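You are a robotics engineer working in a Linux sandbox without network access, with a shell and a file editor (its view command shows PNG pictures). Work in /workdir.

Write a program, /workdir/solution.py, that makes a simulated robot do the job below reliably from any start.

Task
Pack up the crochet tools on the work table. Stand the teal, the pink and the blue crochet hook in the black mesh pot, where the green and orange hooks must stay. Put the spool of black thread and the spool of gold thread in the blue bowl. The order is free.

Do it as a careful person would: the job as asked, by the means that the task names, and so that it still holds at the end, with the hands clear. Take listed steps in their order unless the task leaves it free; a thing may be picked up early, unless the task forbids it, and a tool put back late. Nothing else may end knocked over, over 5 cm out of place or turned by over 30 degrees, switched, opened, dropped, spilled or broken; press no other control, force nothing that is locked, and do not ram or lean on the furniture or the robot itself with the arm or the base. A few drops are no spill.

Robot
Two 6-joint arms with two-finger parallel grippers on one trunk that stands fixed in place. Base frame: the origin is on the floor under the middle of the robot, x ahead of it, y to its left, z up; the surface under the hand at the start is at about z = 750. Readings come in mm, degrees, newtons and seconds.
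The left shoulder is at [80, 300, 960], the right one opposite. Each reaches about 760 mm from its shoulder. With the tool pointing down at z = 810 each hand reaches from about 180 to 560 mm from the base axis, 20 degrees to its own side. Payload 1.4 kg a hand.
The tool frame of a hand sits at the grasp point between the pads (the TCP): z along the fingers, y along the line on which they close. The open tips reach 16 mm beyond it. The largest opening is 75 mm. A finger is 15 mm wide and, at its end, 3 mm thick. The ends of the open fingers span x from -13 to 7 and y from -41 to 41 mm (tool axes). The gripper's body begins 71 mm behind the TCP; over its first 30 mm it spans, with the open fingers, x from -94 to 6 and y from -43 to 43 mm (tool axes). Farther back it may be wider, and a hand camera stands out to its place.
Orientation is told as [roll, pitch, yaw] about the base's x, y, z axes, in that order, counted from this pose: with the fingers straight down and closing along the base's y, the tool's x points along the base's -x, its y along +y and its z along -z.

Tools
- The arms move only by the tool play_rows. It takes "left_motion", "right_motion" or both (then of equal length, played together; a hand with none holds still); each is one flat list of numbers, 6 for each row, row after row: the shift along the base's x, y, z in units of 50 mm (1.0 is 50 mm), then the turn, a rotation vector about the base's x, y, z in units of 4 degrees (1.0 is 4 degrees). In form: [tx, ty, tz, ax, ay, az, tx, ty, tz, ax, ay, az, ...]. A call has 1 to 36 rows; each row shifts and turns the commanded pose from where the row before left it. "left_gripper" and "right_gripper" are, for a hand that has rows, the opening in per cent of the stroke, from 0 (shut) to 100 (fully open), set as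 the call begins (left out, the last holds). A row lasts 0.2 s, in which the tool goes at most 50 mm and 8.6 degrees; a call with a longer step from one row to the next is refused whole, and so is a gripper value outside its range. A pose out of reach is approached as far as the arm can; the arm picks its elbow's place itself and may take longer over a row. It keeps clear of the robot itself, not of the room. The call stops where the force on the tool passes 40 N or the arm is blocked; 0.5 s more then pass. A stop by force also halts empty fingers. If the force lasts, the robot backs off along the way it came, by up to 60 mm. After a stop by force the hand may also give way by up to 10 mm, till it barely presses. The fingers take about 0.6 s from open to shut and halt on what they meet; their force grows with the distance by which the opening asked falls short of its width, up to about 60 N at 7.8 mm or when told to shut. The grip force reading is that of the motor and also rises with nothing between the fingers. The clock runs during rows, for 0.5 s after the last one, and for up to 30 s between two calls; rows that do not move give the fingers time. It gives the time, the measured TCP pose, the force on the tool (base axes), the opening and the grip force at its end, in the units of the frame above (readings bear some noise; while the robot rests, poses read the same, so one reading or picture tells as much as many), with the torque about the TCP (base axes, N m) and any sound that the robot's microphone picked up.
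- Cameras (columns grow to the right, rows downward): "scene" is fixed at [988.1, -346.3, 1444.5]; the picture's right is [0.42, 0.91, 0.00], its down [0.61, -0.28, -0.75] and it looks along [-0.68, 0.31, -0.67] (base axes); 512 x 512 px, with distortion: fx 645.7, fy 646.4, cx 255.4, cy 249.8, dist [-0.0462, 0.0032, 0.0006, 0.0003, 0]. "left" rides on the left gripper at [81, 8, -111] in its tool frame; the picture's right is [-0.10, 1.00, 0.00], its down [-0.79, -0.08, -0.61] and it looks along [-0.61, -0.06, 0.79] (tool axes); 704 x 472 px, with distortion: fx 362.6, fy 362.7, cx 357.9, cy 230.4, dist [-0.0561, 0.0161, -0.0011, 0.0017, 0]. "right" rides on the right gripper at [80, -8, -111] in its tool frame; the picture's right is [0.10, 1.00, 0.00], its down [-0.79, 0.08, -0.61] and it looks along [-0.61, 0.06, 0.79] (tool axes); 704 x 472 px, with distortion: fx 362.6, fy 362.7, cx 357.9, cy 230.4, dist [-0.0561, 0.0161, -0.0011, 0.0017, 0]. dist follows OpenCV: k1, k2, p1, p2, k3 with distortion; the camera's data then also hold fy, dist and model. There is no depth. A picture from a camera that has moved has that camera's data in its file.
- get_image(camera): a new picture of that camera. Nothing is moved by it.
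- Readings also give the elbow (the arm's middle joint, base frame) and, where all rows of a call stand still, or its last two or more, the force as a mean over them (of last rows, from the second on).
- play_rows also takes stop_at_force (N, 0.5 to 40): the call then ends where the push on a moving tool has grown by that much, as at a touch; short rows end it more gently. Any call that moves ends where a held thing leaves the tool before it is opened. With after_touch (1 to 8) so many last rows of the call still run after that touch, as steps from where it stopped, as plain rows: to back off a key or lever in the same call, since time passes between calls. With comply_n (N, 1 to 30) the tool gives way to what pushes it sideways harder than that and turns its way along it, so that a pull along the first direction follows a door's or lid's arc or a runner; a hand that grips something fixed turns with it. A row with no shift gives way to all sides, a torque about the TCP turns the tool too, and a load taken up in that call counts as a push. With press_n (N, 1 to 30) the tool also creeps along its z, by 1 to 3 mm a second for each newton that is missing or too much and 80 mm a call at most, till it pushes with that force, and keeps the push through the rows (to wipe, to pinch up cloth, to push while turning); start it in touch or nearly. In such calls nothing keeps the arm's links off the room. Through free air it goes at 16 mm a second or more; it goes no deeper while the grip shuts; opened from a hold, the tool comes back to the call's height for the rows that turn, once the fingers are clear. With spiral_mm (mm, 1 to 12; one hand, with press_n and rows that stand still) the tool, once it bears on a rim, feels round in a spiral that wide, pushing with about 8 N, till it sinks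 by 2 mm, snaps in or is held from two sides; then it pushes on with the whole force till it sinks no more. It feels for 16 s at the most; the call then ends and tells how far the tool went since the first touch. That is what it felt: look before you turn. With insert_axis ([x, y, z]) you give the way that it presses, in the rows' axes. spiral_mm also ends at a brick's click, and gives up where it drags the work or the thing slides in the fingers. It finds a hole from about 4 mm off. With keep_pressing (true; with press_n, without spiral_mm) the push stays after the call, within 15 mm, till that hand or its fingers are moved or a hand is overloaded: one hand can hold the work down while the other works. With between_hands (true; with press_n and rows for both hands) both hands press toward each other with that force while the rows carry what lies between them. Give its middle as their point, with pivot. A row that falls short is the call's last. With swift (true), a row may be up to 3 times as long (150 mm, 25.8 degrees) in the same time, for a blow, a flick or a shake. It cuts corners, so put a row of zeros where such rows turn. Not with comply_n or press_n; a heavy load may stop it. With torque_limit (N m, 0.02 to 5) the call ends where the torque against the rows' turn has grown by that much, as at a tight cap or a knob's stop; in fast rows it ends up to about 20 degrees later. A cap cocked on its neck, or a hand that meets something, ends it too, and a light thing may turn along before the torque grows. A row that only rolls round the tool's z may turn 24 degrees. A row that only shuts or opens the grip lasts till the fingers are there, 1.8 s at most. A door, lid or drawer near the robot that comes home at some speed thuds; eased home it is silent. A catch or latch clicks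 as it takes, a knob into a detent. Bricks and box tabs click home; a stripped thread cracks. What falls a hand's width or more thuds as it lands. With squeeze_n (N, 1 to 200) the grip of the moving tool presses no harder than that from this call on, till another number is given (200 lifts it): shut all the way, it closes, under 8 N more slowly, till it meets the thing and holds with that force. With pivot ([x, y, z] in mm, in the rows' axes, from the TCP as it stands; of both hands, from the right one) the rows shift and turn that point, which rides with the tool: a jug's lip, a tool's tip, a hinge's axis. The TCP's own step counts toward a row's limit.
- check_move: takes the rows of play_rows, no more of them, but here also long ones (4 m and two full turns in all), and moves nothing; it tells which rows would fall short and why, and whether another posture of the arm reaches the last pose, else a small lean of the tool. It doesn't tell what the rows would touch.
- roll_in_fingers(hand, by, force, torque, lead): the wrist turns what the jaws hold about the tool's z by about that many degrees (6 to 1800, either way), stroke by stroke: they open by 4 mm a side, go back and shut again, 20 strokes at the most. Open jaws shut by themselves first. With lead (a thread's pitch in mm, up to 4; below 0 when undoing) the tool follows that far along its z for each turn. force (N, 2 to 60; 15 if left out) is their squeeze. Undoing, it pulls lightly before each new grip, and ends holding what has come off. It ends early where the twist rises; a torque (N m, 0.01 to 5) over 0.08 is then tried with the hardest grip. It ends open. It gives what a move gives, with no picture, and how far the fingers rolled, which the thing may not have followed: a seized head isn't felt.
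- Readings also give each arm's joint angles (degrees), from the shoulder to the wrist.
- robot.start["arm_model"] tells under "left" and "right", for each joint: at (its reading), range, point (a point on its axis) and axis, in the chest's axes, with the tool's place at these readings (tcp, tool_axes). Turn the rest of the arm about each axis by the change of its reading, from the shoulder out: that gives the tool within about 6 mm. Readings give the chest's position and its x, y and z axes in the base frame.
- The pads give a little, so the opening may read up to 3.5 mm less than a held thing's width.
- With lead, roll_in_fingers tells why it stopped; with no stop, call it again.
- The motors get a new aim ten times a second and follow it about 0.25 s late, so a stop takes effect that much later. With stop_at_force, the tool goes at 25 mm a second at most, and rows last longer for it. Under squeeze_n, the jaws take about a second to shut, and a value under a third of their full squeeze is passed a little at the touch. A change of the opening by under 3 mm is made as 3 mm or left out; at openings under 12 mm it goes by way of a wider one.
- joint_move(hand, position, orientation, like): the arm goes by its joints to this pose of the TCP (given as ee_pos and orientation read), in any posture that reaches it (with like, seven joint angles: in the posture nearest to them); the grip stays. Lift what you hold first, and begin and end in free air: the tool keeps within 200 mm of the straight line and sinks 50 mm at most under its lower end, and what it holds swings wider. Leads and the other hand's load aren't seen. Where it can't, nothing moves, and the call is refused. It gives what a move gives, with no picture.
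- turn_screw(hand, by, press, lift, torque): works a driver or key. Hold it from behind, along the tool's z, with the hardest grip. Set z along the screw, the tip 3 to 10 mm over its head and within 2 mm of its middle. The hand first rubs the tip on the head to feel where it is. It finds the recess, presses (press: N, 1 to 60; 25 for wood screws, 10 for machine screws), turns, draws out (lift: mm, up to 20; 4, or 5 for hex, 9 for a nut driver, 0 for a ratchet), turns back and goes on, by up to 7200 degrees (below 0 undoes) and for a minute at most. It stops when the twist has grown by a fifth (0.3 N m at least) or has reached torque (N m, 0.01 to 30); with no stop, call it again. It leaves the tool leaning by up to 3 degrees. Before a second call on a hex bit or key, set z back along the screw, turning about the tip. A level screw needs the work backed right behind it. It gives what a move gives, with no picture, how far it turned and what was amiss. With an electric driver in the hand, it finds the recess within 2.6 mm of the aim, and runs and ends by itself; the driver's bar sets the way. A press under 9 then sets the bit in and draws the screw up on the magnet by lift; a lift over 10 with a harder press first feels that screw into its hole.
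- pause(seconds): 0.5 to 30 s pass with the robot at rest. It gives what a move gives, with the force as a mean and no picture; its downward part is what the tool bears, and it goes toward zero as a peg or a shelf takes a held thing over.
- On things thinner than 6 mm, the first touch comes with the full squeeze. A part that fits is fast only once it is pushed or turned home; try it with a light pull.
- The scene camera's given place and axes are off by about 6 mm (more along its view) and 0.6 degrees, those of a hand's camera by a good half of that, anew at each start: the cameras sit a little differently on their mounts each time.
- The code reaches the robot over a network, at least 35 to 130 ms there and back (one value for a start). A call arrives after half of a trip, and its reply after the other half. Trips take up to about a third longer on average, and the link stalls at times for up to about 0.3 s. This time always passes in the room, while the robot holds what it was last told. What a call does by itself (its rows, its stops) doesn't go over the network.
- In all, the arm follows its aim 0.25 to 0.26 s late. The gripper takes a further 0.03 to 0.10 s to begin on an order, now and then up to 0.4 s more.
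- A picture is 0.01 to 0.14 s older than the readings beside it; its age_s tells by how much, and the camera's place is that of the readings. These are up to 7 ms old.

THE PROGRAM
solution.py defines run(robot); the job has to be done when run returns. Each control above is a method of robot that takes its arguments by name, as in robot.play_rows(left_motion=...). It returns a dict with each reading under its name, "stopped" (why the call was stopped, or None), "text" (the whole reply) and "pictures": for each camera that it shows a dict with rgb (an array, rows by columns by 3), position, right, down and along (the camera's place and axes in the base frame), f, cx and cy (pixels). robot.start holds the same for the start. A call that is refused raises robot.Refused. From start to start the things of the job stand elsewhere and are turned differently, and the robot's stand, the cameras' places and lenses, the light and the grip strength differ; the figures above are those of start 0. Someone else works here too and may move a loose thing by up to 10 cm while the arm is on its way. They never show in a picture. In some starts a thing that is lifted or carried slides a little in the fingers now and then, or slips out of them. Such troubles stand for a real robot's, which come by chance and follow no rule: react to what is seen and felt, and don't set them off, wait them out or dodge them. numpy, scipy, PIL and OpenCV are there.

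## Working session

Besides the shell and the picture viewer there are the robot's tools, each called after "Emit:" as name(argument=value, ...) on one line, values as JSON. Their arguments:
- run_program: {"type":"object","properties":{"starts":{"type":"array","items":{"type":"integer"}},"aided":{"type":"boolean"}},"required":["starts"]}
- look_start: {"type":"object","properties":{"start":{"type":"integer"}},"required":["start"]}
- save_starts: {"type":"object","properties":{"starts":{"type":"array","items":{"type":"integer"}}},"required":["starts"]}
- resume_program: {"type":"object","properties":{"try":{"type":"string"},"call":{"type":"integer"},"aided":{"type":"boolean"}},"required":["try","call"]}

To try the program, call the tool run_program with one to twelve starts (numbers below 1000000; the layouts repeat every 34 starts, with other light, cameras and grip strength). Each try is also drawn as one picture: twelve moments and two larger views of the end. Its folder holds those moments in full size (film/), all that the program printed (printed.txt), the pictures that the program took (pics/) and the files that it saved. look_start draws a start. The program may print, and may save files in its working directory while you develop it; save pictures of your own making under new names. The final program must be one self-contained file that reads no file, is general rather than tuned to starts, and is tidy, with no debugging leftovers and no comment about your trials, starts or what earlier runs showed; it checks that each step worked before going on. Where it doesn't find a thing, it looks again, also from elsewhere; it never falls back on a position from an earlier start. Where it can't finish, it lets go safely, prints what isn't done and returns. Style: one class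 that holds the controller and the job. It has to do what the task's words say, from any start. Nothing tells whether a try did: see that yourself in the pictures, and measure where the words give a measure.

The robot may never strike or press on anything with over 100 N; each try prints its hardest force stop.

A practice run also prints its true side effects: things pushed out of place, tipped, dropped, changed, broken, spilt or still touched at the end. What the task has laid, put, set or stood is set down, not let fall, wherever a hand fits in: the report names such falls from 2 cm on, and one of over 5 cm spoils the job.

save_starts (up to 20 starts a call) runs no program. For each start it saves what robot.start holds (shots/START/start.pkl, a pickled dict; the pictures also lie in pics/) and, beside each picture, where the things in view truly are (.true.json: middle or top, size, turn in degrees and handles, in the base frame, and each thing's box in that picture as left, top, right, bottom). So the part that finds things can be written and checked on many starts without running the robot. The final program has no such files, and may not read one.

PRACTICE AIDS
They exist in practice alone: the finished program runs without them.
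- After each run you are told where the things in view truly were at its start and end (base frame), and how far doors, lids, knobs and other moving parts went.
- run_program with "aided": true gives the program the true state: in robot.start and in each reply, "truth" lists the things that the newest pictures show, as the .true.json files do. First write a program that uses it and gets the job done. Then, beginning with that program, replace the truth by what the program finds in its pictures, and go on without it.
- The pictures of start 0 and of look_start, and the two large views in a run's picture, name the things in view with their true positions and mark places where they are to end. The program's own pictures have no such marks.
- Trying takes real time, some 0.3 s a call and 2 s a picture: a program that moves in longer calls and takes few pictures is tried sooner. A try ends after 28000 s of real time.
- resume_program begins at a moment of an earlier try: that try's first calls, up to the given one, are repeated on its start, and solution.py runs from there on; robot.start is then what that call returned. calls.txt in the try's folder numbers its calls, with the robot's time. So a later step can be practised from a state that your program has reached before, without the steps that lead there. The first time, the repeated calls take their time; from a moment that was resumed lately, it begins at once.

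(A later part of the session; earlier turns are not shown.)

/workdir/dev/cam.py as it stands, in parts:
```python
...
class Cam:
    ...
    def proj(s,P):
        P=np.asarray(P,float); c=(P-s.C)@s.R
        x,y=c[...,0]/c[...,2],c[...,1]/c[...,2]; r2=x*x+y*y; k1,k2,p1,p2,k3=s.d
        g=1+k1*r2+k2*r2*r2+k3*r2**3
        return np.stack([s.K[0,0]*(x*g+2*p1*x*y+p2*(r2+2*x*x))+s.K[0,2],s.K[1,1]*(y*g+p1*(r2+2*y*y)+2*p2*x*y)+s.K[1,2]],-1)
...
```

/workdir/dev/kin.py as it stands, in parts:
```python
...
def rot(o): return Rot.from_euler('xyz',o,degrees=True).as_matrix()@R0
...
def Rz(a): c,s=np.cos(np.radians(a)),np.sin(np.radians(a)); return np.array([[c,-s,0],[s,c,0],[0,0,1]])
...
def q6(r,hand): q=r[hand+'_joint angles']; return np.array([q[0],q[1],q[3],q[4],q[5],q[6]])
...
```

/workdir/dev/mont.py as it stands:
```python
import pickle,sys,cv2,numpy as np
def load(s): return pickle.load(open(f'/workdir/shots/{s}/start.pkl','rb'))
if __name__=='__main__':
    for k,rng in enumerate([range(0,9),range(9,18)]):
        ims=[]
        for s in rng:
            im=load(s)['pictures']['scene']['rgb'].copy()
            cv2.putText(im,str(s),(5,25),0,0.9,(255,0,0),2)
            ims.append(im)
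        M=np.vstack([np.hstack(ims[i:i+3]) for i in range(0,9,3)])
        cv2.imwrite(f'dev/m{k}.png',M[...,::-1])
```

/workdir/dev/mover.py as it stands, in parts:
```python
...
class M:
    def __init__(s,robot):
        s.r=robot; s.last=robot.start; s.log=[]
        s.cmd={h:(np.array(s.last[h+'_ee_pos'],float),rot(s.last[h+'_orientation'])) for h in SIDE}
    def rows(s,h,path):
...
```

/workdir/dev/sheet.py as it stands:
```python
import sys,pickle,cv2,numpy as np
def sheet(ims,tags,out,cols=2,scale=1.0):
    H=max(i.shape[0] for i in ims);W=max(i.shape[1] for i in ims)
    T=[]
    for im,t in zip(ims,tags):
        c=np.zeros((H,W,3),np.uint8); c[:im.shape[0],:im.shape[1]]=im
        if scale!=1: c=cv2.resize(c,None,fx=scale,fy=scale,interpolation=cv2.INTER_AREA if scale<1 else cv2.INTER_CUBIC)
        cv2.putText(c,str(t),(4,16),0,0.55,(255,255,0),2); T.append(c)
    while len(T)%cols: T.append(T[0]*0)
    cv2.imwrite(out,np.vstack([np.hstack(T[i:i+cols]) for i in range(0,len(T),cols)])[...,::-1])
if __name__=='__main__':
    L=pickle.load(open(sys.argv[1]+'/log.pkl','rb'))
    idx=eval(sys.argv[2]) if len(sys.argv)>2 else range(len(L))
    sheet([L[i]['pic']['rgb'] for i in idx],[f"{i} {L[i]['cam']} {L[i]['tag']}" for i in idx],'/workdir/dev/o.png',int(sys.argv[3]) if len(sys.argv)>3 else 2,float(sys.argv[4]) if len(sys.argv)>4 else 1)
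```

Emit:
run_program(starts=[2,3,9], aided=true)

```text
start 2: the program ran to its end; ended at 74 s after 65 calls; force stops 0; side effects: none; picture: runs/005_start2/film.png
truly, at the start (base frame, mm): crochet hook middle [520.0, 124.0, 752.0], turned 90.0 degrees; hook pot middle [620.0, -220.0, 799.0], turned 0.0 degrees; crochet hook middle [437.0, 133.0, 752.0], turned 95.0 degrees; crochet hook middle [465.0, 103.0, 753.0], turned 90.0 degrees; thread spool middle [713.0, 93.0, 778.0], turned 52.0 degrees; sorting bowl middle [510.0, -90.0, 773.0], turned 0.0 degrees; thread spool middle [504.0, 15.0, 778.0], turned -6.0 degrees; crochet hook middle [611.0, -210.0, 817.0], turned 95.0 degrees; crochet hook middle [627.0, -209.0, 817.0], turned 96.0 degrees; fringed eye patch middle [696.0, 279.0, 752.0], its own corners [[581.0, 226.0, 752.0], [778.0, 174.0, 752.0], [815.0, 316.0, 752.0], [623.0, 391.0, 752.0]], 100% lying open; yarn end middle [692.0, -212.0, 751.0]; wool needle middle [565.0, 40.0, 751.0], turned 158.0 degrees; banded yarn skein middle [662.0, -95.0, 774.0]; part-used yarn skein middle [736.0, -128.0, 769.0]; yarn skein middle [653.0, 9.0, 770.0]; yarn tangle middle [760.0, -62.0, 762.0]
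truly, at the end (base frame, mm): crochet hook middle [520.0, 124.0, 752.0], turned 90.0 degrees; hook pot middle [620.0, -220.0, 799.0], turned 0.0 degrees; crochet hook middle [437.0, 133.0, 752.0], turned 95.0 degrees; crochet hook middle [465.0, 103.0, 753.0], turned 90.0 degrees; thread spool middle [713.0, 93.0, 778.0], turned 52.0 degrees; sorting bowl middle [510.0, -90.0, 773.0], turned 0.0 degrees; thread spool middle [504.0, 15.0, 778.0], turned -6.0 degrees; crochet hook middle [611.0, -210.0, 817.0], turned 95.0 degrees; crochet hook middle [627.0, -209.0, 817.0], turned 96.0 degrees; fringed eye patch middle [696.0, 279.0, 752.0], its own corners [[581.0, 226.0, 752.0], [778.0, 174.0, 752.0], [815.0, 316.0, 752.0], [623.0, 391.0, 752.0]], 100% lying open; yarn end middle [692.0, -212.0, 751.0]; wool needle middle [565.0, 40.0, 751.0], turned 158.0 degrees; banded yarn skein middle [662.0, -95.0, 774.0]; part-used yarn skein middle [736.0, -128.0, 769.0]; yarn skein middle [653.0, 9.0, 770.0]
0 cmd [ 470.8 -271.   979.7] err [ 0.8 -0.3 -3.7] [-0.5  0.4  0.3] q [  2.6  17.   86.6  56.4  73.8 -60.2] dq [ 0.1  0.6 -0.1 -0.   0.4 -0.3] F [4.3, 0.8, 0.8] w 74.9 0.1
   minz 980.0
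right t 50.8 cmd [ 381.2 -290.2  985.1] err [ 0.7 -0.  -1.4] [0.4 0.6 0.4] q [  2.9  -3.8 108.5  51.8  82.1 -42.5] dq [-0.3  0.6 -0.4  0.4 -0.6 -0.4] F [3.4, -1.2, 1.6] w 74.9 0.1
   minz 966.0
right t 52.6 cmd [ 340.9 -206.7  965.8] err [ 1.4 -1.4 -0.3] [-0.3 -0.6 -0.2] q [ 15.5   0.5 106.8  57.7  80.3 -20.1] dq [-0.1 -0.3  0.4 -0.6  0.4 -0. ] F [-2.4, -1.1, -1.9] w 74.9 0.1
   minz 966.0
right t 54.6 cmd [ 454.  -156.9  995. ] err [-0.7 -1.   1.9] [ 0.5 -0.4  0.2] q [21.  25.7 68.9 66.9 92.5 -1.1] dq [-0.2 -0.8  0.9 -0.6 -0.4 -0.3] F [-6.3, -2.5, -2.9] w 74.9 0.1
   minz 920.0
right t 56.6 cmd [ 398.9 -217.   920. ] err [-0.1 -0.  -1.6] [-0.4  0.3  0.4] q [  9.9   4.8 115.2  34.3  81.7  -0.2] dq [ 0.2  0.4 -0.2  0.2  0.2 -0.4] F [3.5, 0.9, 0.4] w 74.9 0.0
   minz 920.0
right t 58.6 cmd [ 485.8 -125.7  949.9] err [-1.5  0.1  2.4] [ 0.4 -0.1  0.2] q [25.5 27.5 78.2 48.6 99.5  3.3] dq [ 0.  -0.6  0.5 -0.1 -0.4 -0.1] F [-2.9, -2.9, -1.3] w 74.9 0.0
   minz 950.0
right t 60.4 cmd [442.1 -88.7 965.5] err [-1.7  0.9  1.7] [ 0.6 -0.1  0.2] q [ 38.9  33.   67.9  65.  120.4  15.9] dq [ 0.1 -0.7  0.7 -0.4 -0.4 -0.1] F [-2.8, -3.1, -1.3] w 74.9 0.1
   minz 903.0
right t 62.2 cmd [403.7 -47.1 902.6] err [ 1.3 -1.4  6.2] [ 0.1 -0.5  0.1] q [ 43.8  36.2  74.2  61.3 118.2  33.3] dq [-0.2 -0.7 -0.3  0.3  0.1 -0.3] F [0.9, 0.8, 1.5] w 74.9 0.0
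   minz 903.0
right t 64.4 cmd [380.4 -90.7 952.9] err [-1.   0.6 -1.6] [-0.8  0.1  0.3] q [ 38.9   2.6 113.6  30.5 112.   37.9] dq [ 0.4  0.4 -0.2  0.4  0.5 -0.2] F [2.5, 2.0, 1.0] w 74.9 0.0
   minz 904.0
right t 66.4 cmd [ 424.4 -128.   904.1] err [-1.7  0.9  3.5] [ 0.2 -0.5  0.1] q [ 28.5  31.3  80.4  61.8 107.1  40.6] dq [ 0.2 -0.9  0.7 -0.3  0.1  0.1] F [-5.2, -2.3, 0.1] w 74.9 0.1
   minz 904.0
right t 69.2 cmd [ 368.3 -137.8  929.9] err [-0.4  0.7 -3. ] [-0.4  0.3  0.6] q [ 11.2   9.4 113.5  42.8  67.2  61.6] dq [ 0.3  0.6 -0.2  0.1  0.3 -0.4] F [3.3, 1.3, -0.1] w 74.9 0.1
   minz 930.0
right t 71.1 cmd [438.9 -96.8 968.4] err [-1.1 -0.7  2.6] [ 0.4 -0.5  0.1] q [19.5 30.8 69.2 71.2 81.  64.1] dq [-0.1 -0.9  0.9 -0.5 -0.3 -0.2] F [-5.6, -2.5, -3.1] w 74.9 0.1
   minz 968.0
right t 73.7 cmd [ 400. -300.  980.] err [ 1.8  3.1 -3. ] [ 0.6  0.3 -0.2] q [ 0.2 25.9 73.4 81.  89.4  0.4] dq [ 0.2  0.6 -0.2 -0.1 -0.6  0.4] F [4.8, 0.6, 1.4] w 74.9 0.1

start 3: the program ran to its end; ended at 74 s after 65 calls; force stops 0; side effects: none; picture: runs/005_start3/film.png
truly, at the start (base frame, mm): crochet hook middle [470.0, 74.0, 752.0], turned 90.0 degrees; hook pot middle [570.0, -270.0, 799.0], turned 0.0 degrees; crochet hook middle [390.0, 25.0, 752.0], turned 90.0 degrees; crochet hook middle [430.0, 45.0, 753.0], turned 90.0 degrees; thread spool middle [660.0, 10.0, 778.0], turned 61.0 degrees; sorting bowl middle [475.0, -131.0, 773.0], turned -79.0 degrees; thread spool middle [642.0, 65.0, 778.0], turned 82.0 degrees; crochet hook middle [561.0, -260.0, 817.0], turned 95.0 degrees; crochet hook middle [577.0, -259.0, 817.0], turned 96.0 degrees; yarn end middle [642.0, -262.0, 751.0]; banded yarn skein middle [612.0, -145.0, 774.0]; fringed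 eye patch middle [646.0, 229.0, 752.0], its own corners [[531.0, 176.0, 752.0], [728.0, 124.0, 752.0], [765.0, 266.0, 752.0], [573.0, 341.0, 752.0]], 100% lying open; part-used yarn skein middle [686.0, -178.0, 769.0]; wool needle middle [515.0, -10.0, 751.0], turned 158.0 degrees; yarn skein middle [603.0, -41.0, 770.0]; yarn tangle middle [710.0, -112.0, 762.0]
truly, at the end (base frame, mm): crochet hook middle [470.0, 74.0, 752.0], turned 90.0 degrees; hook pot middle [570.0, -270.0, 799.0], turned 0.0 degrees; crochet hook middle [390.0, 25.0, 752.0], turned 90.0 degrees; crochet hook middle [430.0, 45.0, 753.0], turned 90.0 degrees; thread spool middle [660.0, 10.0, 778.0], turned 61.0 degrees; sorting bowl middle [475.0, -131.0, 773.0], turned -79.0 degrees; thread spool middle [642.0, 65.0, 778.0], turned 82.0 degrees; crochet hook middle [561.0, -260.0, 817.0], turned 95.0 degrees; crochet hook middle [577.0, -259.0, 817.0], turned 96.0 degrees; banded yarn skein middle [612.0, -145.0, 774.0]; yarn end middle [642.0, -262.0, 751.0]; fringed eye patch middle [646.0, 229.0, 752.0], its own corners [[531.0, 176.0, 752.0], [728.0, 124.0, 752.0], [765.0, 266.0, 752.0], [573.0, 341.0, 752.0]], 100% lying open; part-used yarn skein middle [686.0, -178.0, 769.0]; wool needle middle [515.0, -10.0, 751.0], turned 158.0 degrees; yarn skein middle [603.0, -41.0, 770.0]; sewing needle middle [747.0, -115.0, 842.0], turned -140.0 degrees
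 err [ 0.3 -0.4 -2.5] [-0.3  0.7  0.2] q [  2.5  17.1  86.1  57.1  73.6 -60.2] dq [-0.   0.7 -0.6  0.7  0.2 -0.3] F [4.3, -0.3, 0.8] w 75.1 0.1
   minz 980.0
right t 50.6 cmd [ 381.2 -290.2  985.1] err [ 1.2  0.7 -1. ] [-0.1  0.3  0.3] q [  3.3  -3.8 108.5  51.6  82.7 -42.3] dq [ 0.1  0.6 -0.4  0.2  0.  -0.2] F [3.2, 0.0, 2.4] w 75.1 0.0
   minz 966.0
right t 52.4 cmd [ 340.9 -206.7  965.8] err [ 0.3 -1.  -1.1] [-0.2 -0.5  0.1] q [ 15.6   0.5 107.   57.7  80.3 -20.3] dq [-0.  -0.3  0.6 -0.6  0.4 -0.2] F [-2.6, -1.5, -2.5] w 75.1 0.1
   minz 966.0
right t 54.4 cmd [ 454.  -156.9  995. ] err [ 0.7 -0.5  2.4] [ 0.4 -0.2  0.1] q [21.  26.4 67.7 67.7 92.6 -1.1] dq [-0.2 -0.1 -0.3  0.2 -0.3 -0.3] F [-5.4, -2.6, -2.4] w 75.1 0.0
   minz 920.0
right t 56.4 cmd [ 398.9 -217.   920. ] err [ 2.9 -0.1 -3.9] [-0.5  0.4  0.3] q [ 9.800e+00  5.600e+00  1.149e+02  3.390e+01  8.190e+01 -1.000e-01] dq [ 0.1  1.2 -0.5 -0.2  0.4 -0.3] F [3.4, 1.1, 0.8] w 75.1 0.0
   minz 920.0
right t 58.4 cmd [ 485.8 -125.7  949.9] err [-1.4  1.2  2.4] [ 0.4 -0.2  0.3] q [25.6 27.4 78.3 48.4 99.6  3.3] dq [ 0.1 -0.7  0.6 -0.3 -0.3 -0.1] F [-5.3, -3.0, -2.0] w 75.1 0.0
   minz 950.0
right t 60.2 cmd [442.1 -88.7 965.5] err [-0.9  0.6  1.6] [0.5 0.  0.4] q [ 38.8  33.1  67.7  65.  120.3  15.7] dq [ 0.  -0.6  0.5 -0.4 -0.5 -0.3] F [-0.8, -0.2, 0.1] w 75.1 0.0
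   minz 903.0
right t 62.0 cmd [403.7 -47.1 902.6] err [3.  0.2 4.6] [ 0.2 -0.7 -0.1] q [ 43.9  36.7  73.9  61.2 118.5  33.6] dq [-0.1 -0.2 -0.6  0.2  0.4 -0. ] F [-0.3, -1.8, 0.8] w 75.1 0.1
   minz 903.0
right t 64.2 cmd [380.4 -90.7 952.9] err [ 0.7  0.8 -1.4] [-0.5  0.2  0.2] q [ 38.6   2.8 113.3  30.4 111.7  37.9] dq [ 0.1  0.6 -0.5  0.3  0.2 -0.2] F [2.5, 2.6, 1.1] w 75.1 0.1
   minz 904.0
right t 66.2 cmd [ 424.4 -128.   904.1] err [-0.4  0.4  2.2] [ 0.1 -0.7  0.4] q [ 28.5  31.4  80.4  61.5 107.2  40.2] dq [ 0.2 -0.8  0.7 -0.6  0.2 -0.3] F [-3.9, -2.5, -0.5] w 75.1 0.0
   minz 904.0
right t 69.0 cmd [ 368.3 -137.8  929.9] err [-1.2  0.6 -1.8] [-0.6  0.6  0.2] q [ 11.3   9.3 113.3  43.3  67.4  62. ] dq [ 0.4  0.5 -0.4  0.6  0.5 -0. ] F [3.0, 1.9, 0.4] w 75.1 0.1
   minz 930.0
right t 70.9 cmd [438.9 -96.8 968.4] err [-2.   0.5  1.4] [ 0.5 -0.4  0.1] q [19.6 30.8 69.5 70.9 80.9 64.2] dq [-0.  -0.9  1.2 -0.8 -0.4 -0.1] F [-5.6, -2.1, -2.1] w 75.1 0.0
   minz 968.0
right t 73.5 cmd [ 400. -300.  980.] err [ 3.2  1.7 -2.8] [ 0.2  0.1 -0.4] q [ 0.2 26.  73.1 80.9 89.8  0.5] dq [ 0.2  0.7 -0.5 -0.2 -0.2  0.5] F [4.2, 0.7, 1.0] w 75.1 0.0

start 9: the program ran to its end; ended at 71 s after 65 calls; force stops 0; side effects: none; picture: runs/005_start9/film.png
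truly, at the start (base frame, mm): crochet hook middle [510.0, 104.0, 752.0], turned 85.0 degrees; hook pot middle [620.0, -220.0, 799.0], turned 0.0 degrees; crochet hook middle [424.0, -145.0, 752.0], turned -95.0 degrees; crochet hook middle [455.0, 130.0, 753.0], turned 96.0 degrees; thread spool middle [654.0, 85.0, 778.0], turned -114.0 degrees; sorting bowl middle [512.0, -50.0, 773.0], turned 91.0 degrees; thread spool middle [698.0, 138.0, 778.0], turned -70.0 degrees; crochet hook middle [611.0, -210.0, 817.0], turned 95.0 degrees; crochet hook middle [627.0, -209.0, 817.0], turned 96.0 degrees; fringed eye patch middle [696.0, 279.0, 752.0], its own corners [[581.0, 226.0, 752.0], [778.0, 174.0, 752.0], [815.0, 316.0, 752.0], [623.0, 391.0, 752.0]], 100% lying open; yarn end middle [692.0, -212.0, 751.0]; wool needle middle [565.0, 40.0, 751.0], turned 158.0 degrees; banded yarn skein middle [662.0, -95.0, 774.0]; part-used yarn skein middle [736.0, -128.0, 769.0]; yarn skein middle [653.0, 9.0, 770.0]; yarn tangle middle [760.0, -62.0, 762.0]
truly, at the end (base frame, mm): crochet hook middle [510.0, 104.0, 752.0], turned 85.0 degrees; hook pot middle [620.0, -220.0, 799.0], turned 0.0 degrees; crochet hook middle [424.0, -145.0, 752.0], turned -95.0 degrees; crochet hook middle [455.0, 130.0, 753.0], turned 96.0 degrees; thread spool middle [654.0, 85.0, 778.0], turned -114.0 degrees; sorting bowl middle [512.0, -50.0, 773.0], turned 91.0 degrees; thread spool middle [698.0, 138.0, 778.0], turned -70.0 degrees; crochet hook middle [611.0, -210.0, 817.0], turned 95.0 degrees; crochet hook middle [627.0, -209.0, 817.0], turned 96.0 degrees; fringed eye patch middle [696.0, 279.0, 752.0], its own corners [[581.0, 226.0, 752.0], [778.0, 174.0, 752.0], [815.0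, 316.0, 752.0], [623.0, 391.0, 752.0]], 100% lying open; yarn end middle [692.0, -212.0, 751.0]; wool needle middle [565.0, 40.0, 751.0], turned 158.0 degrees; banded yarn skein middle [662.0, -95.0, 774.0]; part-used yarn skein middle [736.0, -128.0, 769.0]; yarn skein middle [653.0, 9.0, 770.0]
cmd [ 470.8 -271.   979.7] err [ 0.3 -0.3 -2.9] [-0.6  0.6  0.3] q [  2.7  17.   86.3  56.9  73.9 -60.2] dq [ 0.2  0.6 -0.4  0.5  0.5 -0.3] F [3.6, 0.4, 1.5] w 74.9 0.0
   minz 980.0
right t 48.6 cmd [ 381.2 -290.2  985.1] err [-0.1 -0.2 -0.6] [0.1 0.3 0. ] q [  3.1  -4.1 108.6  51.7  82.6 -42.2] dq [-0.1  0.3 -0.3  0.3 -0.1 -0.1] F [2.6, -0.2, 2.3] w 74.9 0.0
   minz 966.0
right t 50.4 cmd [ 340.9 -206.7  965.8] err [-1.3 -3.5 -0.8] [-0.3 -0.7 -0.1] q [ 15.3  -0.2 107.6  57.6  80.3 -20.5] dq [-0.3 -1.   1.2 -0.7  0.4 -0.4] F [-1.4, -0.4, -1.7] w 74.9 0.1
   minz 966.0
right t 52.3 cmd [ 454.  -156.9  995. ] err [-2.4 -2.4  2.1] [ 0.6 -0.3  0. ] q [20.8 25.2 69.4 66.8 92.3 -1. ] dq [-0.4 -1.3  1.4 -0.7 -0.6 -0.2] F [-6.1, -3.3, -2.6] w 74.9 0.1
   minz 920.0
right t 54.2 cmd [ 398.9 -217.   920. ] err [ 2.  -0.3 -2.1] [-0.5  0.4  0.3] q [  9.8   5.4 114.6  34.5  81.8  -0.2] dq [ 0.1  1.  -0.8  0.4  0.3 -0.4] F [3.8, 1.2, 0.1] w 74.9 0.0
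   minz 920.0
right t 56.1 cmd [ 485.8 -125.7  949.9] err [-1.   0.   2.2] [ 0.3 -0.4  0.2] q [25.5 27.4 78.3 48.3 99.7  3.3] dq [ 0.  -0.7  0.6 -0.4 -0.2 -0.1] F [-5.1, -3.3, -1.6] w 74.9 0.0
   minz 950.0
right t 57.8 cmd [442.1 -88.7 965.5] err [-1.   1.   1.5] [ 0.7 -0.1  0.2] q [ 38.8  33.   67.8  64.9 120.3  16. ] dq [ 0.  -0.7  0.6 -0.5 -0.5  0. ] F [-3.3, -5.0, -0.6] w 74.9 0.0
   minz 903.0
right t 59.5 cmd [403.7 -47.1 902.6] err [ 1.9 -1.1  5.3] [ 0.1 -0.5  0.3] q [ 43.8  36.3  74.3  61.1 118.3  33.1] dq [-0.2 -0.6 -0.2  0.1  0.2 -0.5] F [1.4, -0.4, 1.0] w 74.9 0.0
   minz 903.0
right t 61.6 cmd [380.4 -90.7 952.9] err [ 0.9  1.5 -2.5] [-0.7  0.4  0.1] q [ 38.7   3.2 113.1  30.6 111.8  38. ] dq [ 0.2  1.  -0.7  0.5  0.3 -0.1] F [2.7, 3.1, 1.3] w 74.9 0.0
   minz 904.0
right t 63.6 cmd [ 424.4 -128.   904.1] err [-1.8  0.7  1.5] [-0.  -0.4  0.4] q [ 28.6  31.5  80.5  61.7 107.2  40.4] dq [ 0.3 -0.7  0.8 -0.4  0.2 -0.1] F [-2.8, -0.9, -0.2] w 74.9 0.0
   minz 904.0
right t 66.3 cmd [ 368.3 -137.8  929.9] err [-1.   0.  -3.1] [-0.6  0.2  0.5] q [ 11.1   9.2 113.7  42.8  67.4  61.6] dq [ 0.2  0.4 -0.   0.1  0.5 -0.4] F [2.4, 0.4, -1.1] w 74.9 0.0
   minz 930.0
right t 68.0 cmd [438.9 -96.8 968.4] err [-1.6  0.2  2.7] [ 0.5 -0.2  0.1] q [19.5 30.9 69.  71.3 80.8 64.2] dq [-0.1 -0.8  0.7 -0.4 -0.5 -0.1] F [-5.0, -2.5, -1.1] w 74.9 0.1
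   minz 968.0
right t 70.5 cmd [ 400. -300.  980.] err [ 2.   4.3 -3.6] [ 0.4  0.2 -0.2] q [ 0.5 25.9 73.5 80.8 89.6  0.7] dq [ 0.5  0.6 -0.1 -0.3 -0.4  0.7] F [5.5, 0.8, 0.8] w 74.9 0.1
```

```bash
cd /workdir && python3 dev/sheet.py runs/005_start2 "[1,2,5,9,13,17,18,22,25,27,29,31]" 3 0.75
```

```text
(no output)
```

View /workdir/dev/o.png

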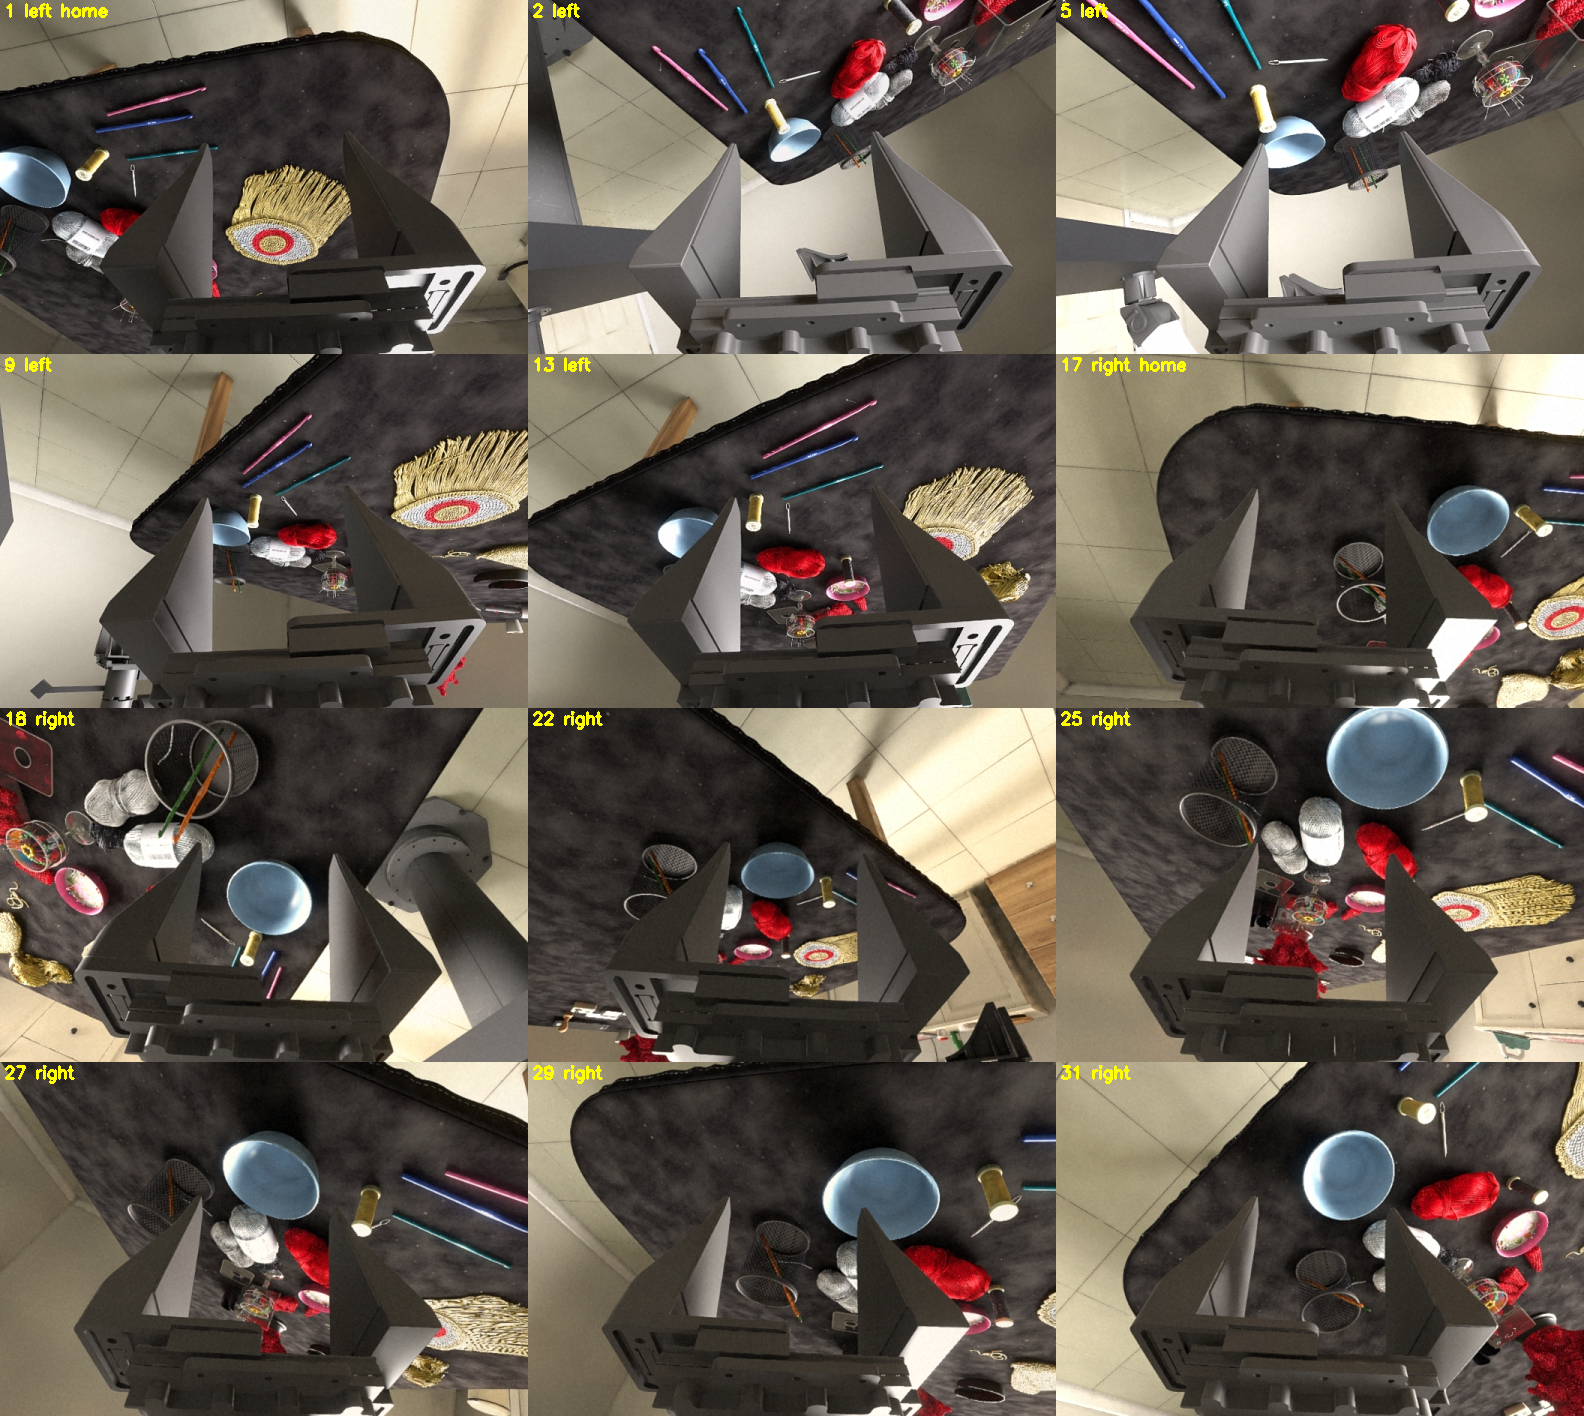

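```bash
cd /workdir && cat > dev/pnp.py <<'E'
import sys,pickle; sys.path.insert(0,'/workdir/dev')
from kin import *; from cam import *
from scipy.optimize import least_squares
A=np.radians(np.arange(0,360,10)); CIR=np.c_[np.cos(A),np.sin(A),0*A]
def cloud(t):
    c=np.array(t['centre'])
    if t['name']=='thread spool' and t['tilt']==0: return np.vstack([c+CIR*10+[0,0,28],c+CIR*10-[0,0,28]])
    if t['name']=='hook pot': return np.vstack([c+CIR*40+[0,0,49],c+CIR*40-[0,0,49]])
    if t['name']=='sorting bowl':
        return np.vstack([c+(CIR*[55,53.5,1])@Rz(t['yaw']).T+[0,0,23],c+CIR*50+[0,0,5],c+CIR*42+[0,0,-8],c+CIR*25-[0,0,23]])
    if t['name'] in('crochet hook','wool needle') and t['tilt']==0:
        d=Rz(t['yaw'])@[1,0,0]; r=t['size'][2]/2; l=t['size'][0]/2-r
        S=np.vstack([CIR,CIR[:,[0,2,1]],CIR[:,[2,0,1]]])*r
        return np.vstack([c+d*l+S,c-d*l+S])
def fit(pic,truth):
    c=Cam(pic); C0,R0_=c.C.copy(),c.R.copy(); H,W=c.rgb.shape[:2]
    obs=[(cloud(t),np.array(t['box'],float)) for t in truth if 'box' in t and cloud(t) is not None]
    obs=[(P,b) for P,b in obs if b[0]>0 and b[1]>0 and b[2]<W and b[3]<H]
    if len(obs)<4: return None
    def res(x):
        c.C=C0+x[:3]; c.R=Rot.from_rotvec(x[3:],degrees=True).as_matrix()@R0_
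        o=[]
        for P,b in obs:
            u=c.proj(P); o+=list(np.r_[u.min(0),u.max(0)]-b)
        return np.array(o)
    r=least_squares(res,np.zeros(6),loss='soft_l1'); e=res(r.x)
    return c,r.x,np.sqrt(np.mean(e**2)),len(obs)
if __name__=='__main__':
    L=pickle.load(open(sys.argv[1]+'/log.pkl','rb')); out=[]
    for i,e in enumerate(L):
        T=e['truth']; T=T['things'] if isinstance(T,dict) and 'things' in T else T
        f=fit(e['pic'],T)
        if f is None: continue
        c,x,rms,n=f
        if e['cam']=='scene': print(i,'scene',x.round(1),round(rms,1),n); continue
        h=e['cam']; c0=Cam(e['pic']); p=np.array(e['state'][h+'_ee_pos']); R=rot(e['state'][h+'_orientation'])
        D=c.R@c0.R.T; tcp=c.C+D@(p-c0.C)
        print(i,h,'q',q6(e['state'],h).round().astype(int),'dC',x[:3].round(1),'rot',x[3:].round(1),'rot_tool',(R.T@x[3:]).round(1),'dTCP',(tcp-p).round(1),round(rms,1),n)
        out.append((h,q6(e['state'],h),c.C,c.R,c0.C,c0.R,n))
    pickle.dump(out,open(sys.argv[1].replace('runs/','dev/pnp_')+'.pkl','wb'))
E
python3 -c "
import pickle
L=pickle.load(open('runs/005_start2/log.pkl','rb')); print(str(L[2]['truth'])[:400])"; python3 dev/pnp.py runs/005_start2
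```

```text
[{'name': 'crochet hook', 'centre': [520.0, 124.0, 752.0], 'size': [148.0, 6.0, 4.0], 'yaw': 90.0, 'tilt': 0, 'foot_top_z': [750.0, 754.0]}, {'name': 'hook pot', 'centre': [620.0, -220.0, 799.0], 'size': [80.0, 80.0, 98.0], 'yaw': 0.0, 'tilt': 0, 'foot_top_z': [750.0, 848.0]}, {'name': 'crochet hook', 'centre': [437.0, 133.0, 752.0], 'size': [150.0, 7.0, 4.0], 'yaw': 95.0, 'tilt': 0, 'foot_top_z':
```

```bash
cd /workdir && ls runs/005_start2/pics | head -12; cat runs/005_start2/pics/006_left.json; python3 -c "
import pickle
L=pickle.load(open('runs/005_start2/log.pkl','rb')); print([any('box' in t for t in e['truth']) for e in L]); print(L[2]['pic'].keys()); print(L[2]['state'].keys())"
```

```text
000_left.json
000_left.png
000_right.json
000_right.png
000_scene.json
000_scene.png
003_scene.json
003_scene.png
004_left.json
004_left.png
006_left.json
006_left.png
{"position": [497.1, 398.4, 990.9], "right": [0.9006, -0.1223, 0.417], "down": [-0.4345, -0.2735, 0.8582], "along": [0.0091, -0.954, -0.2995], "f": 362.6, "cx": 357.9, "cy": 230.4, "fy": 362.7, "dist": [-0.0561, 0.0161, -0.0011, 0.0017, 0], "model": "radial", "age_s": 0.028}[False, False, False, False, False, False, False, False, False, False, False, False, False, False, False, False, False, False, False, False, False, False, False, False, False, False, False, False, False, False, False, False, False]
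dict_keys(['position', 'right', 'down', 'along', 'f', 'cx', 'cy', 'fy', 'dist', 'model', 'age_s', 'rgb'])
dict_keys(['stopped', 'clock', 'left_ee_pos', 'left_orientation', 'left_wrist_force', 'left_mean force', 'left_torque', 'left_gripper_width', 'left_grip_force', 'left_joint angles', 'left_elbow', 'right_ee_pos', 'right_orientation', 'right_wrist_force', 'right_mean force', 'right_torque', 'right_gripper_width', 'right_grip_force', 'right_joint angles', 'right_elbow', "left joints allow a turn about the tool's z of", 'chest position', 'chest axes', 'truth'])
```

```bash
cd /workdir && cat > /tmp/t.py <<'E'
import sys,json; sys.path.insert(0,'/workdir/dev')
from pnp import *
from mont import load
for s in range(0,40,2):
    st=load(s); line=f'{s:2d} '
    for h in ['scene','left','right']:
        T=json.load(open(f'/workdir/shots/{s}/pics/000_{h}.true.json'))['things']
        f=fit(st['pictures'][h],T)
        if f is None: line+=' | none'; continue
        c,x,rms,n=f
        if h=='scene': line+=f' rms {rms:.1f}'; continue
        c0=Cam(st['pictures'][h]); p=np.array(st[h+'_ee_pos']); D=c.R@c0.R.T; tcp=c.C+D@(p-c0.C)
        line+=f' | {h} dC {x[:3].round(1)} rot {x[3:].round(1)} dTCP {(tcp-p).round(1)} {rms:.1f} {n}'
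    print(line)
E
python3 /tmp/t.py
```

```text
 0  rms 0.5 | left dC [-1.8 -3.1  6.4] rot [-1.   0.8  1.6] dTCP [-3.1 -2.9  5.5] 3.5 4 | right dC [-1.7  1.1  2.3] rot [ 0.8 -0.9 -0.5] dTCP [0.1 2.  3.7] 1.1 4
 2  rms 0.4 | left dC [-1.6  5.   1.6] rot [-1.8 -0.5 -3.1] dTCP [-1.3 -2.8  2.6] 11.9 5 | right dC [-5.1 17.9 21.5] rot [-4.   1.8 -1.3] dTCP [-8.5  8.3 18.7] 10.9 4
 4  rms 0.5 | left dC [  2.1 -11.5  16.6] rot [-1.2  3.9  7.2] dTCP [-5.1 -4.2 11.3] 15.9 6 | none
 6  rms 0.6 | left dC [-37.9 113.6  -1.2] rot [-5.1 -3.  -5.9] dTCP [-34.   95.5   4.6] 10.6 4 | right dC [ 6.6  9.6 41.4] rot [-5.4  0.4  1.7] dTCP [ 5.7  1.4 40.6] 11.7 5
 8  rms 0.7 | left dC [-17.4  -0.6 -10.5] rot [-0.8 -5.9 -1.9] dTCP [-6.7 -5.  -1.4] 0.5 4 | none
10  rms 0.4 | left dC [-0.9  2.9 -9.4] rot [ 0.1 -2.9 -1.4] dTCP [ 4.4  1.  -5.3] 7.9 4 | none
12  rms 0.6 | none | right dC [-8.  20.4 21.9] rot [-6.7  0.   2. ] dTCP [-8.2 10.3 21.2] 19.0 4
14  rms 0.6 | left dC [  0.6 -10.6  11. ] rot [0.6 2.4 3.9] dTCP [-3.7 -4.   7.7] 13.9 5 | right dC [-4.2 15.  -2.6] rot [-0.1 -2.5 -3.4] dTCP [1.  9.9 1.1] 15.2 4
16  rms 0.4 | none | none
18  rms 0.6 | none | right dC [-17.6  12.5  22. ] rot [-5.  -1.9  2.4] dTCP [-14.2   6.2  24.2] 18.1 5
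20  rms 0.4 | left dC [-8.8  9.4 -6.3] rot [-1.2 -5.  -3.5] dTCP [-0.2  2.   1.3] 21.4 5 | none
22  rms 0.5 | left dC [-5.4 -2.6 -6.9] rot [ 0.1 -2.3  0.4] dTCP [-1.  -1.9 -3.7] 16.4 5 | none
24  rms 2.0 | left dC [-6.5 -2.3 -4. ] rot [ 0.1 -1.9  2. ] dTCP [-2.6  0.8 -1.3] 9.4 4 | none
26  rms 0.5 | left dC [ 5.9  4.4 16.6] rot [ 3.2  3.3 -0.5] dTCP [-0.6 10.1 11.8] 11.4 5 | none
28  rms 0.6 | left dC [-1.4 -7.6 -6.8] rot [ 1.9 -1.8  1.9] dTCP [ 2.1 -1.4 -4.3] 1.3 5 | none
30  rms 0.5 | left dC [-1.2 -3.7 -3.8] rot [ 0.1  0.4 -0. ] dTCP [-1.9 -3.6 -4.3] 11.6 4 | right dC [-13.5  17.1  22.4] rot [-6.3 -3.   1.7] dTCP [-7.9  7.5 26.4] 9.6 4
32  rms 4.5 | none | none
34  rms 0.4 | left dC [-3.6 -2.4  9.3] rot [-0.8  1.1  1.5] dTCP [-5.6 -1.9  7.9] 3.7 4 | right dC [-1.6 -6.2  1.6] rot [ 1.  -0.9 -0.4] dTCP [ 0.2 -4.8  3. ] 0.9 4
36  rms 0.5 | left dC [-1.7  7.4  2.7] rot [-1.3 -0.4 -2.7] dTCP [-1.5  1.1  3.5] 12.2 5 | right dC [-10.4  17.1  24.7] rot [-4.9  1.  -1.2] dTCP [-12.2   5.9  23.1] 9.7 4
38  rms 0.6 | left dC [  9.4 -15.1  11.3] rot [-0.8  4.   7.3] dTCP [ 2.  -6.9  6. ] 17.3 6 | none
```

```bash
cd /workdir && cat > /tmp/t.py <<'E'
import sys,pickle; sys.path.insert(0,'/workdir/dev')
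from kin import *; from cam import *; from sheet import sheet
L=pickle.load(open('/workdir/runs/005_start2/log.pkl','rb'))
xs=np.arange(850,300,-1.); ys=np.arange(400,-400,-1.)
Y,X=np.meshgrid(ys,xs); P=np.stack([X,Y,X*0+750],-1)
ims=[];idx=[0,1,13,17,25,29]
for i in idx:
    c=Cam(L[i]['pic']); uv=c.proj(P).astype(np.float32)
    loc=(P-c.C)@c.R; bad=(loc[...,2]<1)|(np.hypot(loc[...,0],loc[...,1])>1.4*loc[...,2]); uv[bad]=-10
    ims.append(cv2.remap((255*(c.rgb/255.)**0.6).astype(np.uint8),uv[...,0],uv[...,1],cv2.INTER_CUBIC))
sheet(ims,idx,'/workdir/dev/o.png')
E
python3 /tmp/t.py
```

```text
(no output)
```

View /workdir/dev/o.png

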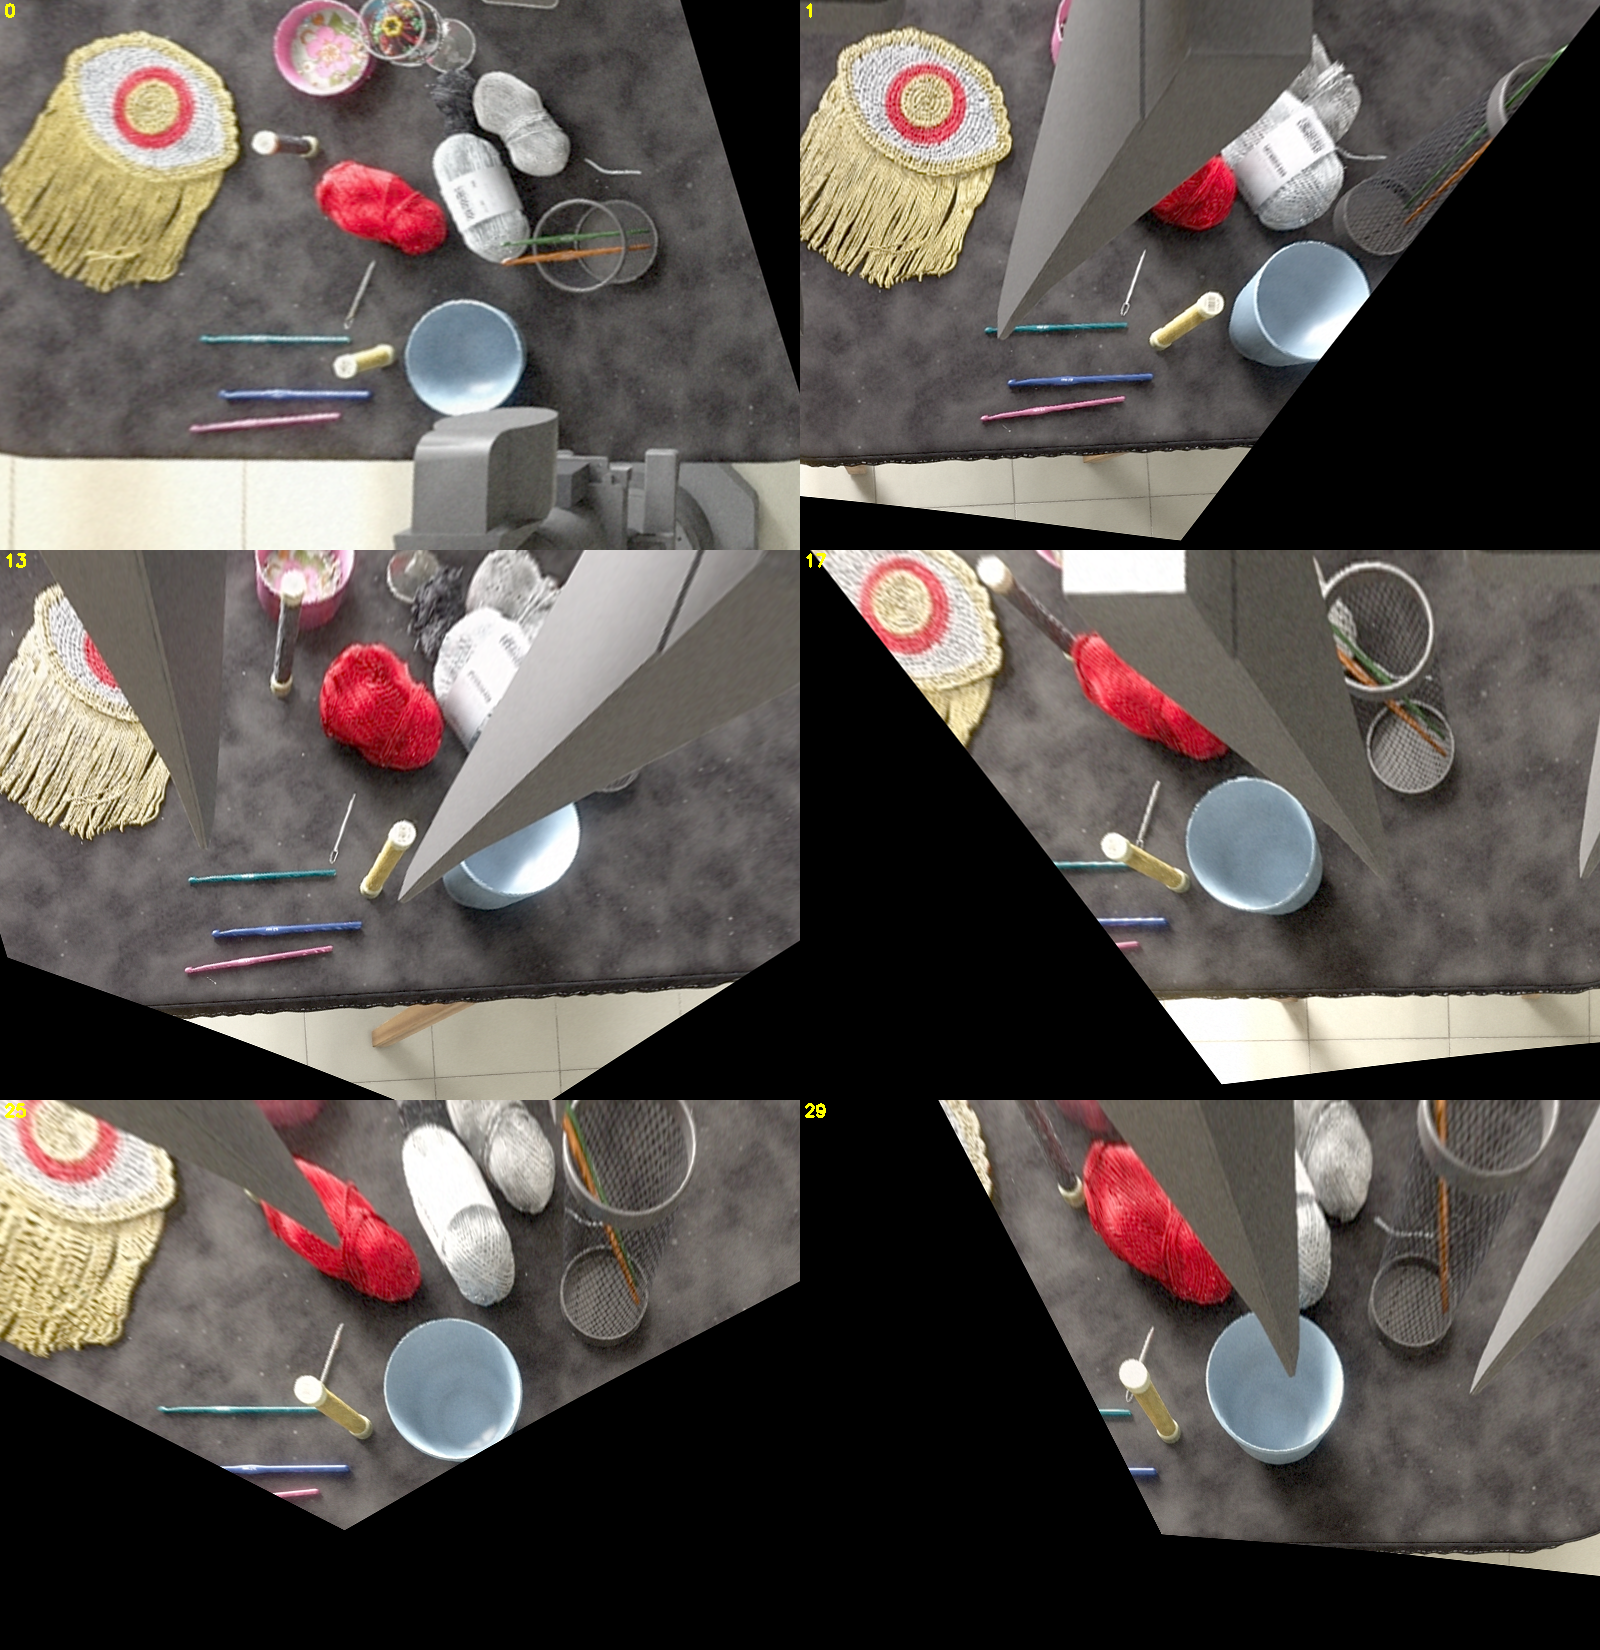

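```bash
cd /workdir && cat > /tmp/t.py <<'E'
import sys,pickle; sys.path.insert(0,'/workdir/dev')
from kin import *; from cam import *; from sheet import sheet
L=pickle.load(open('/workdir/runs/005_start2/log.pkl','rb'))
ims=[]
for h in ['left','right']:
    G=[]
    for e in L:
        if e['cam']!=h: continue
        g=np.log(e['pic']['rgb'].astype(np.float32).mean(2)+10); g=cv2.GaussianBlur(g,(0,0),0.7)
        G.append(np.hypot(cv2.Sobel(g,cv2.CV_32F,1,0),cv2.Sobel(g,cv2.CV_32F,0,1)))
    m=np.median(G,0); ims.append(np.repeat(np.clip(m*200,0,255).astype(np.uint8)[130:,:,None],3,2))
L=pickle.load(open('/workdir/runs/004_start7/log.pkl','rb'))
for i in (4,8): ims.append((255*(L[i]['pic']['rgb'][130:]/255.)**0.5).astype(np.uint8))
sheet(ims,['l','r','shut','30'],'/workdir/dev/o.png',2,1.3)
E
python3 /tmp/t.py
```

```text
(no output)
```

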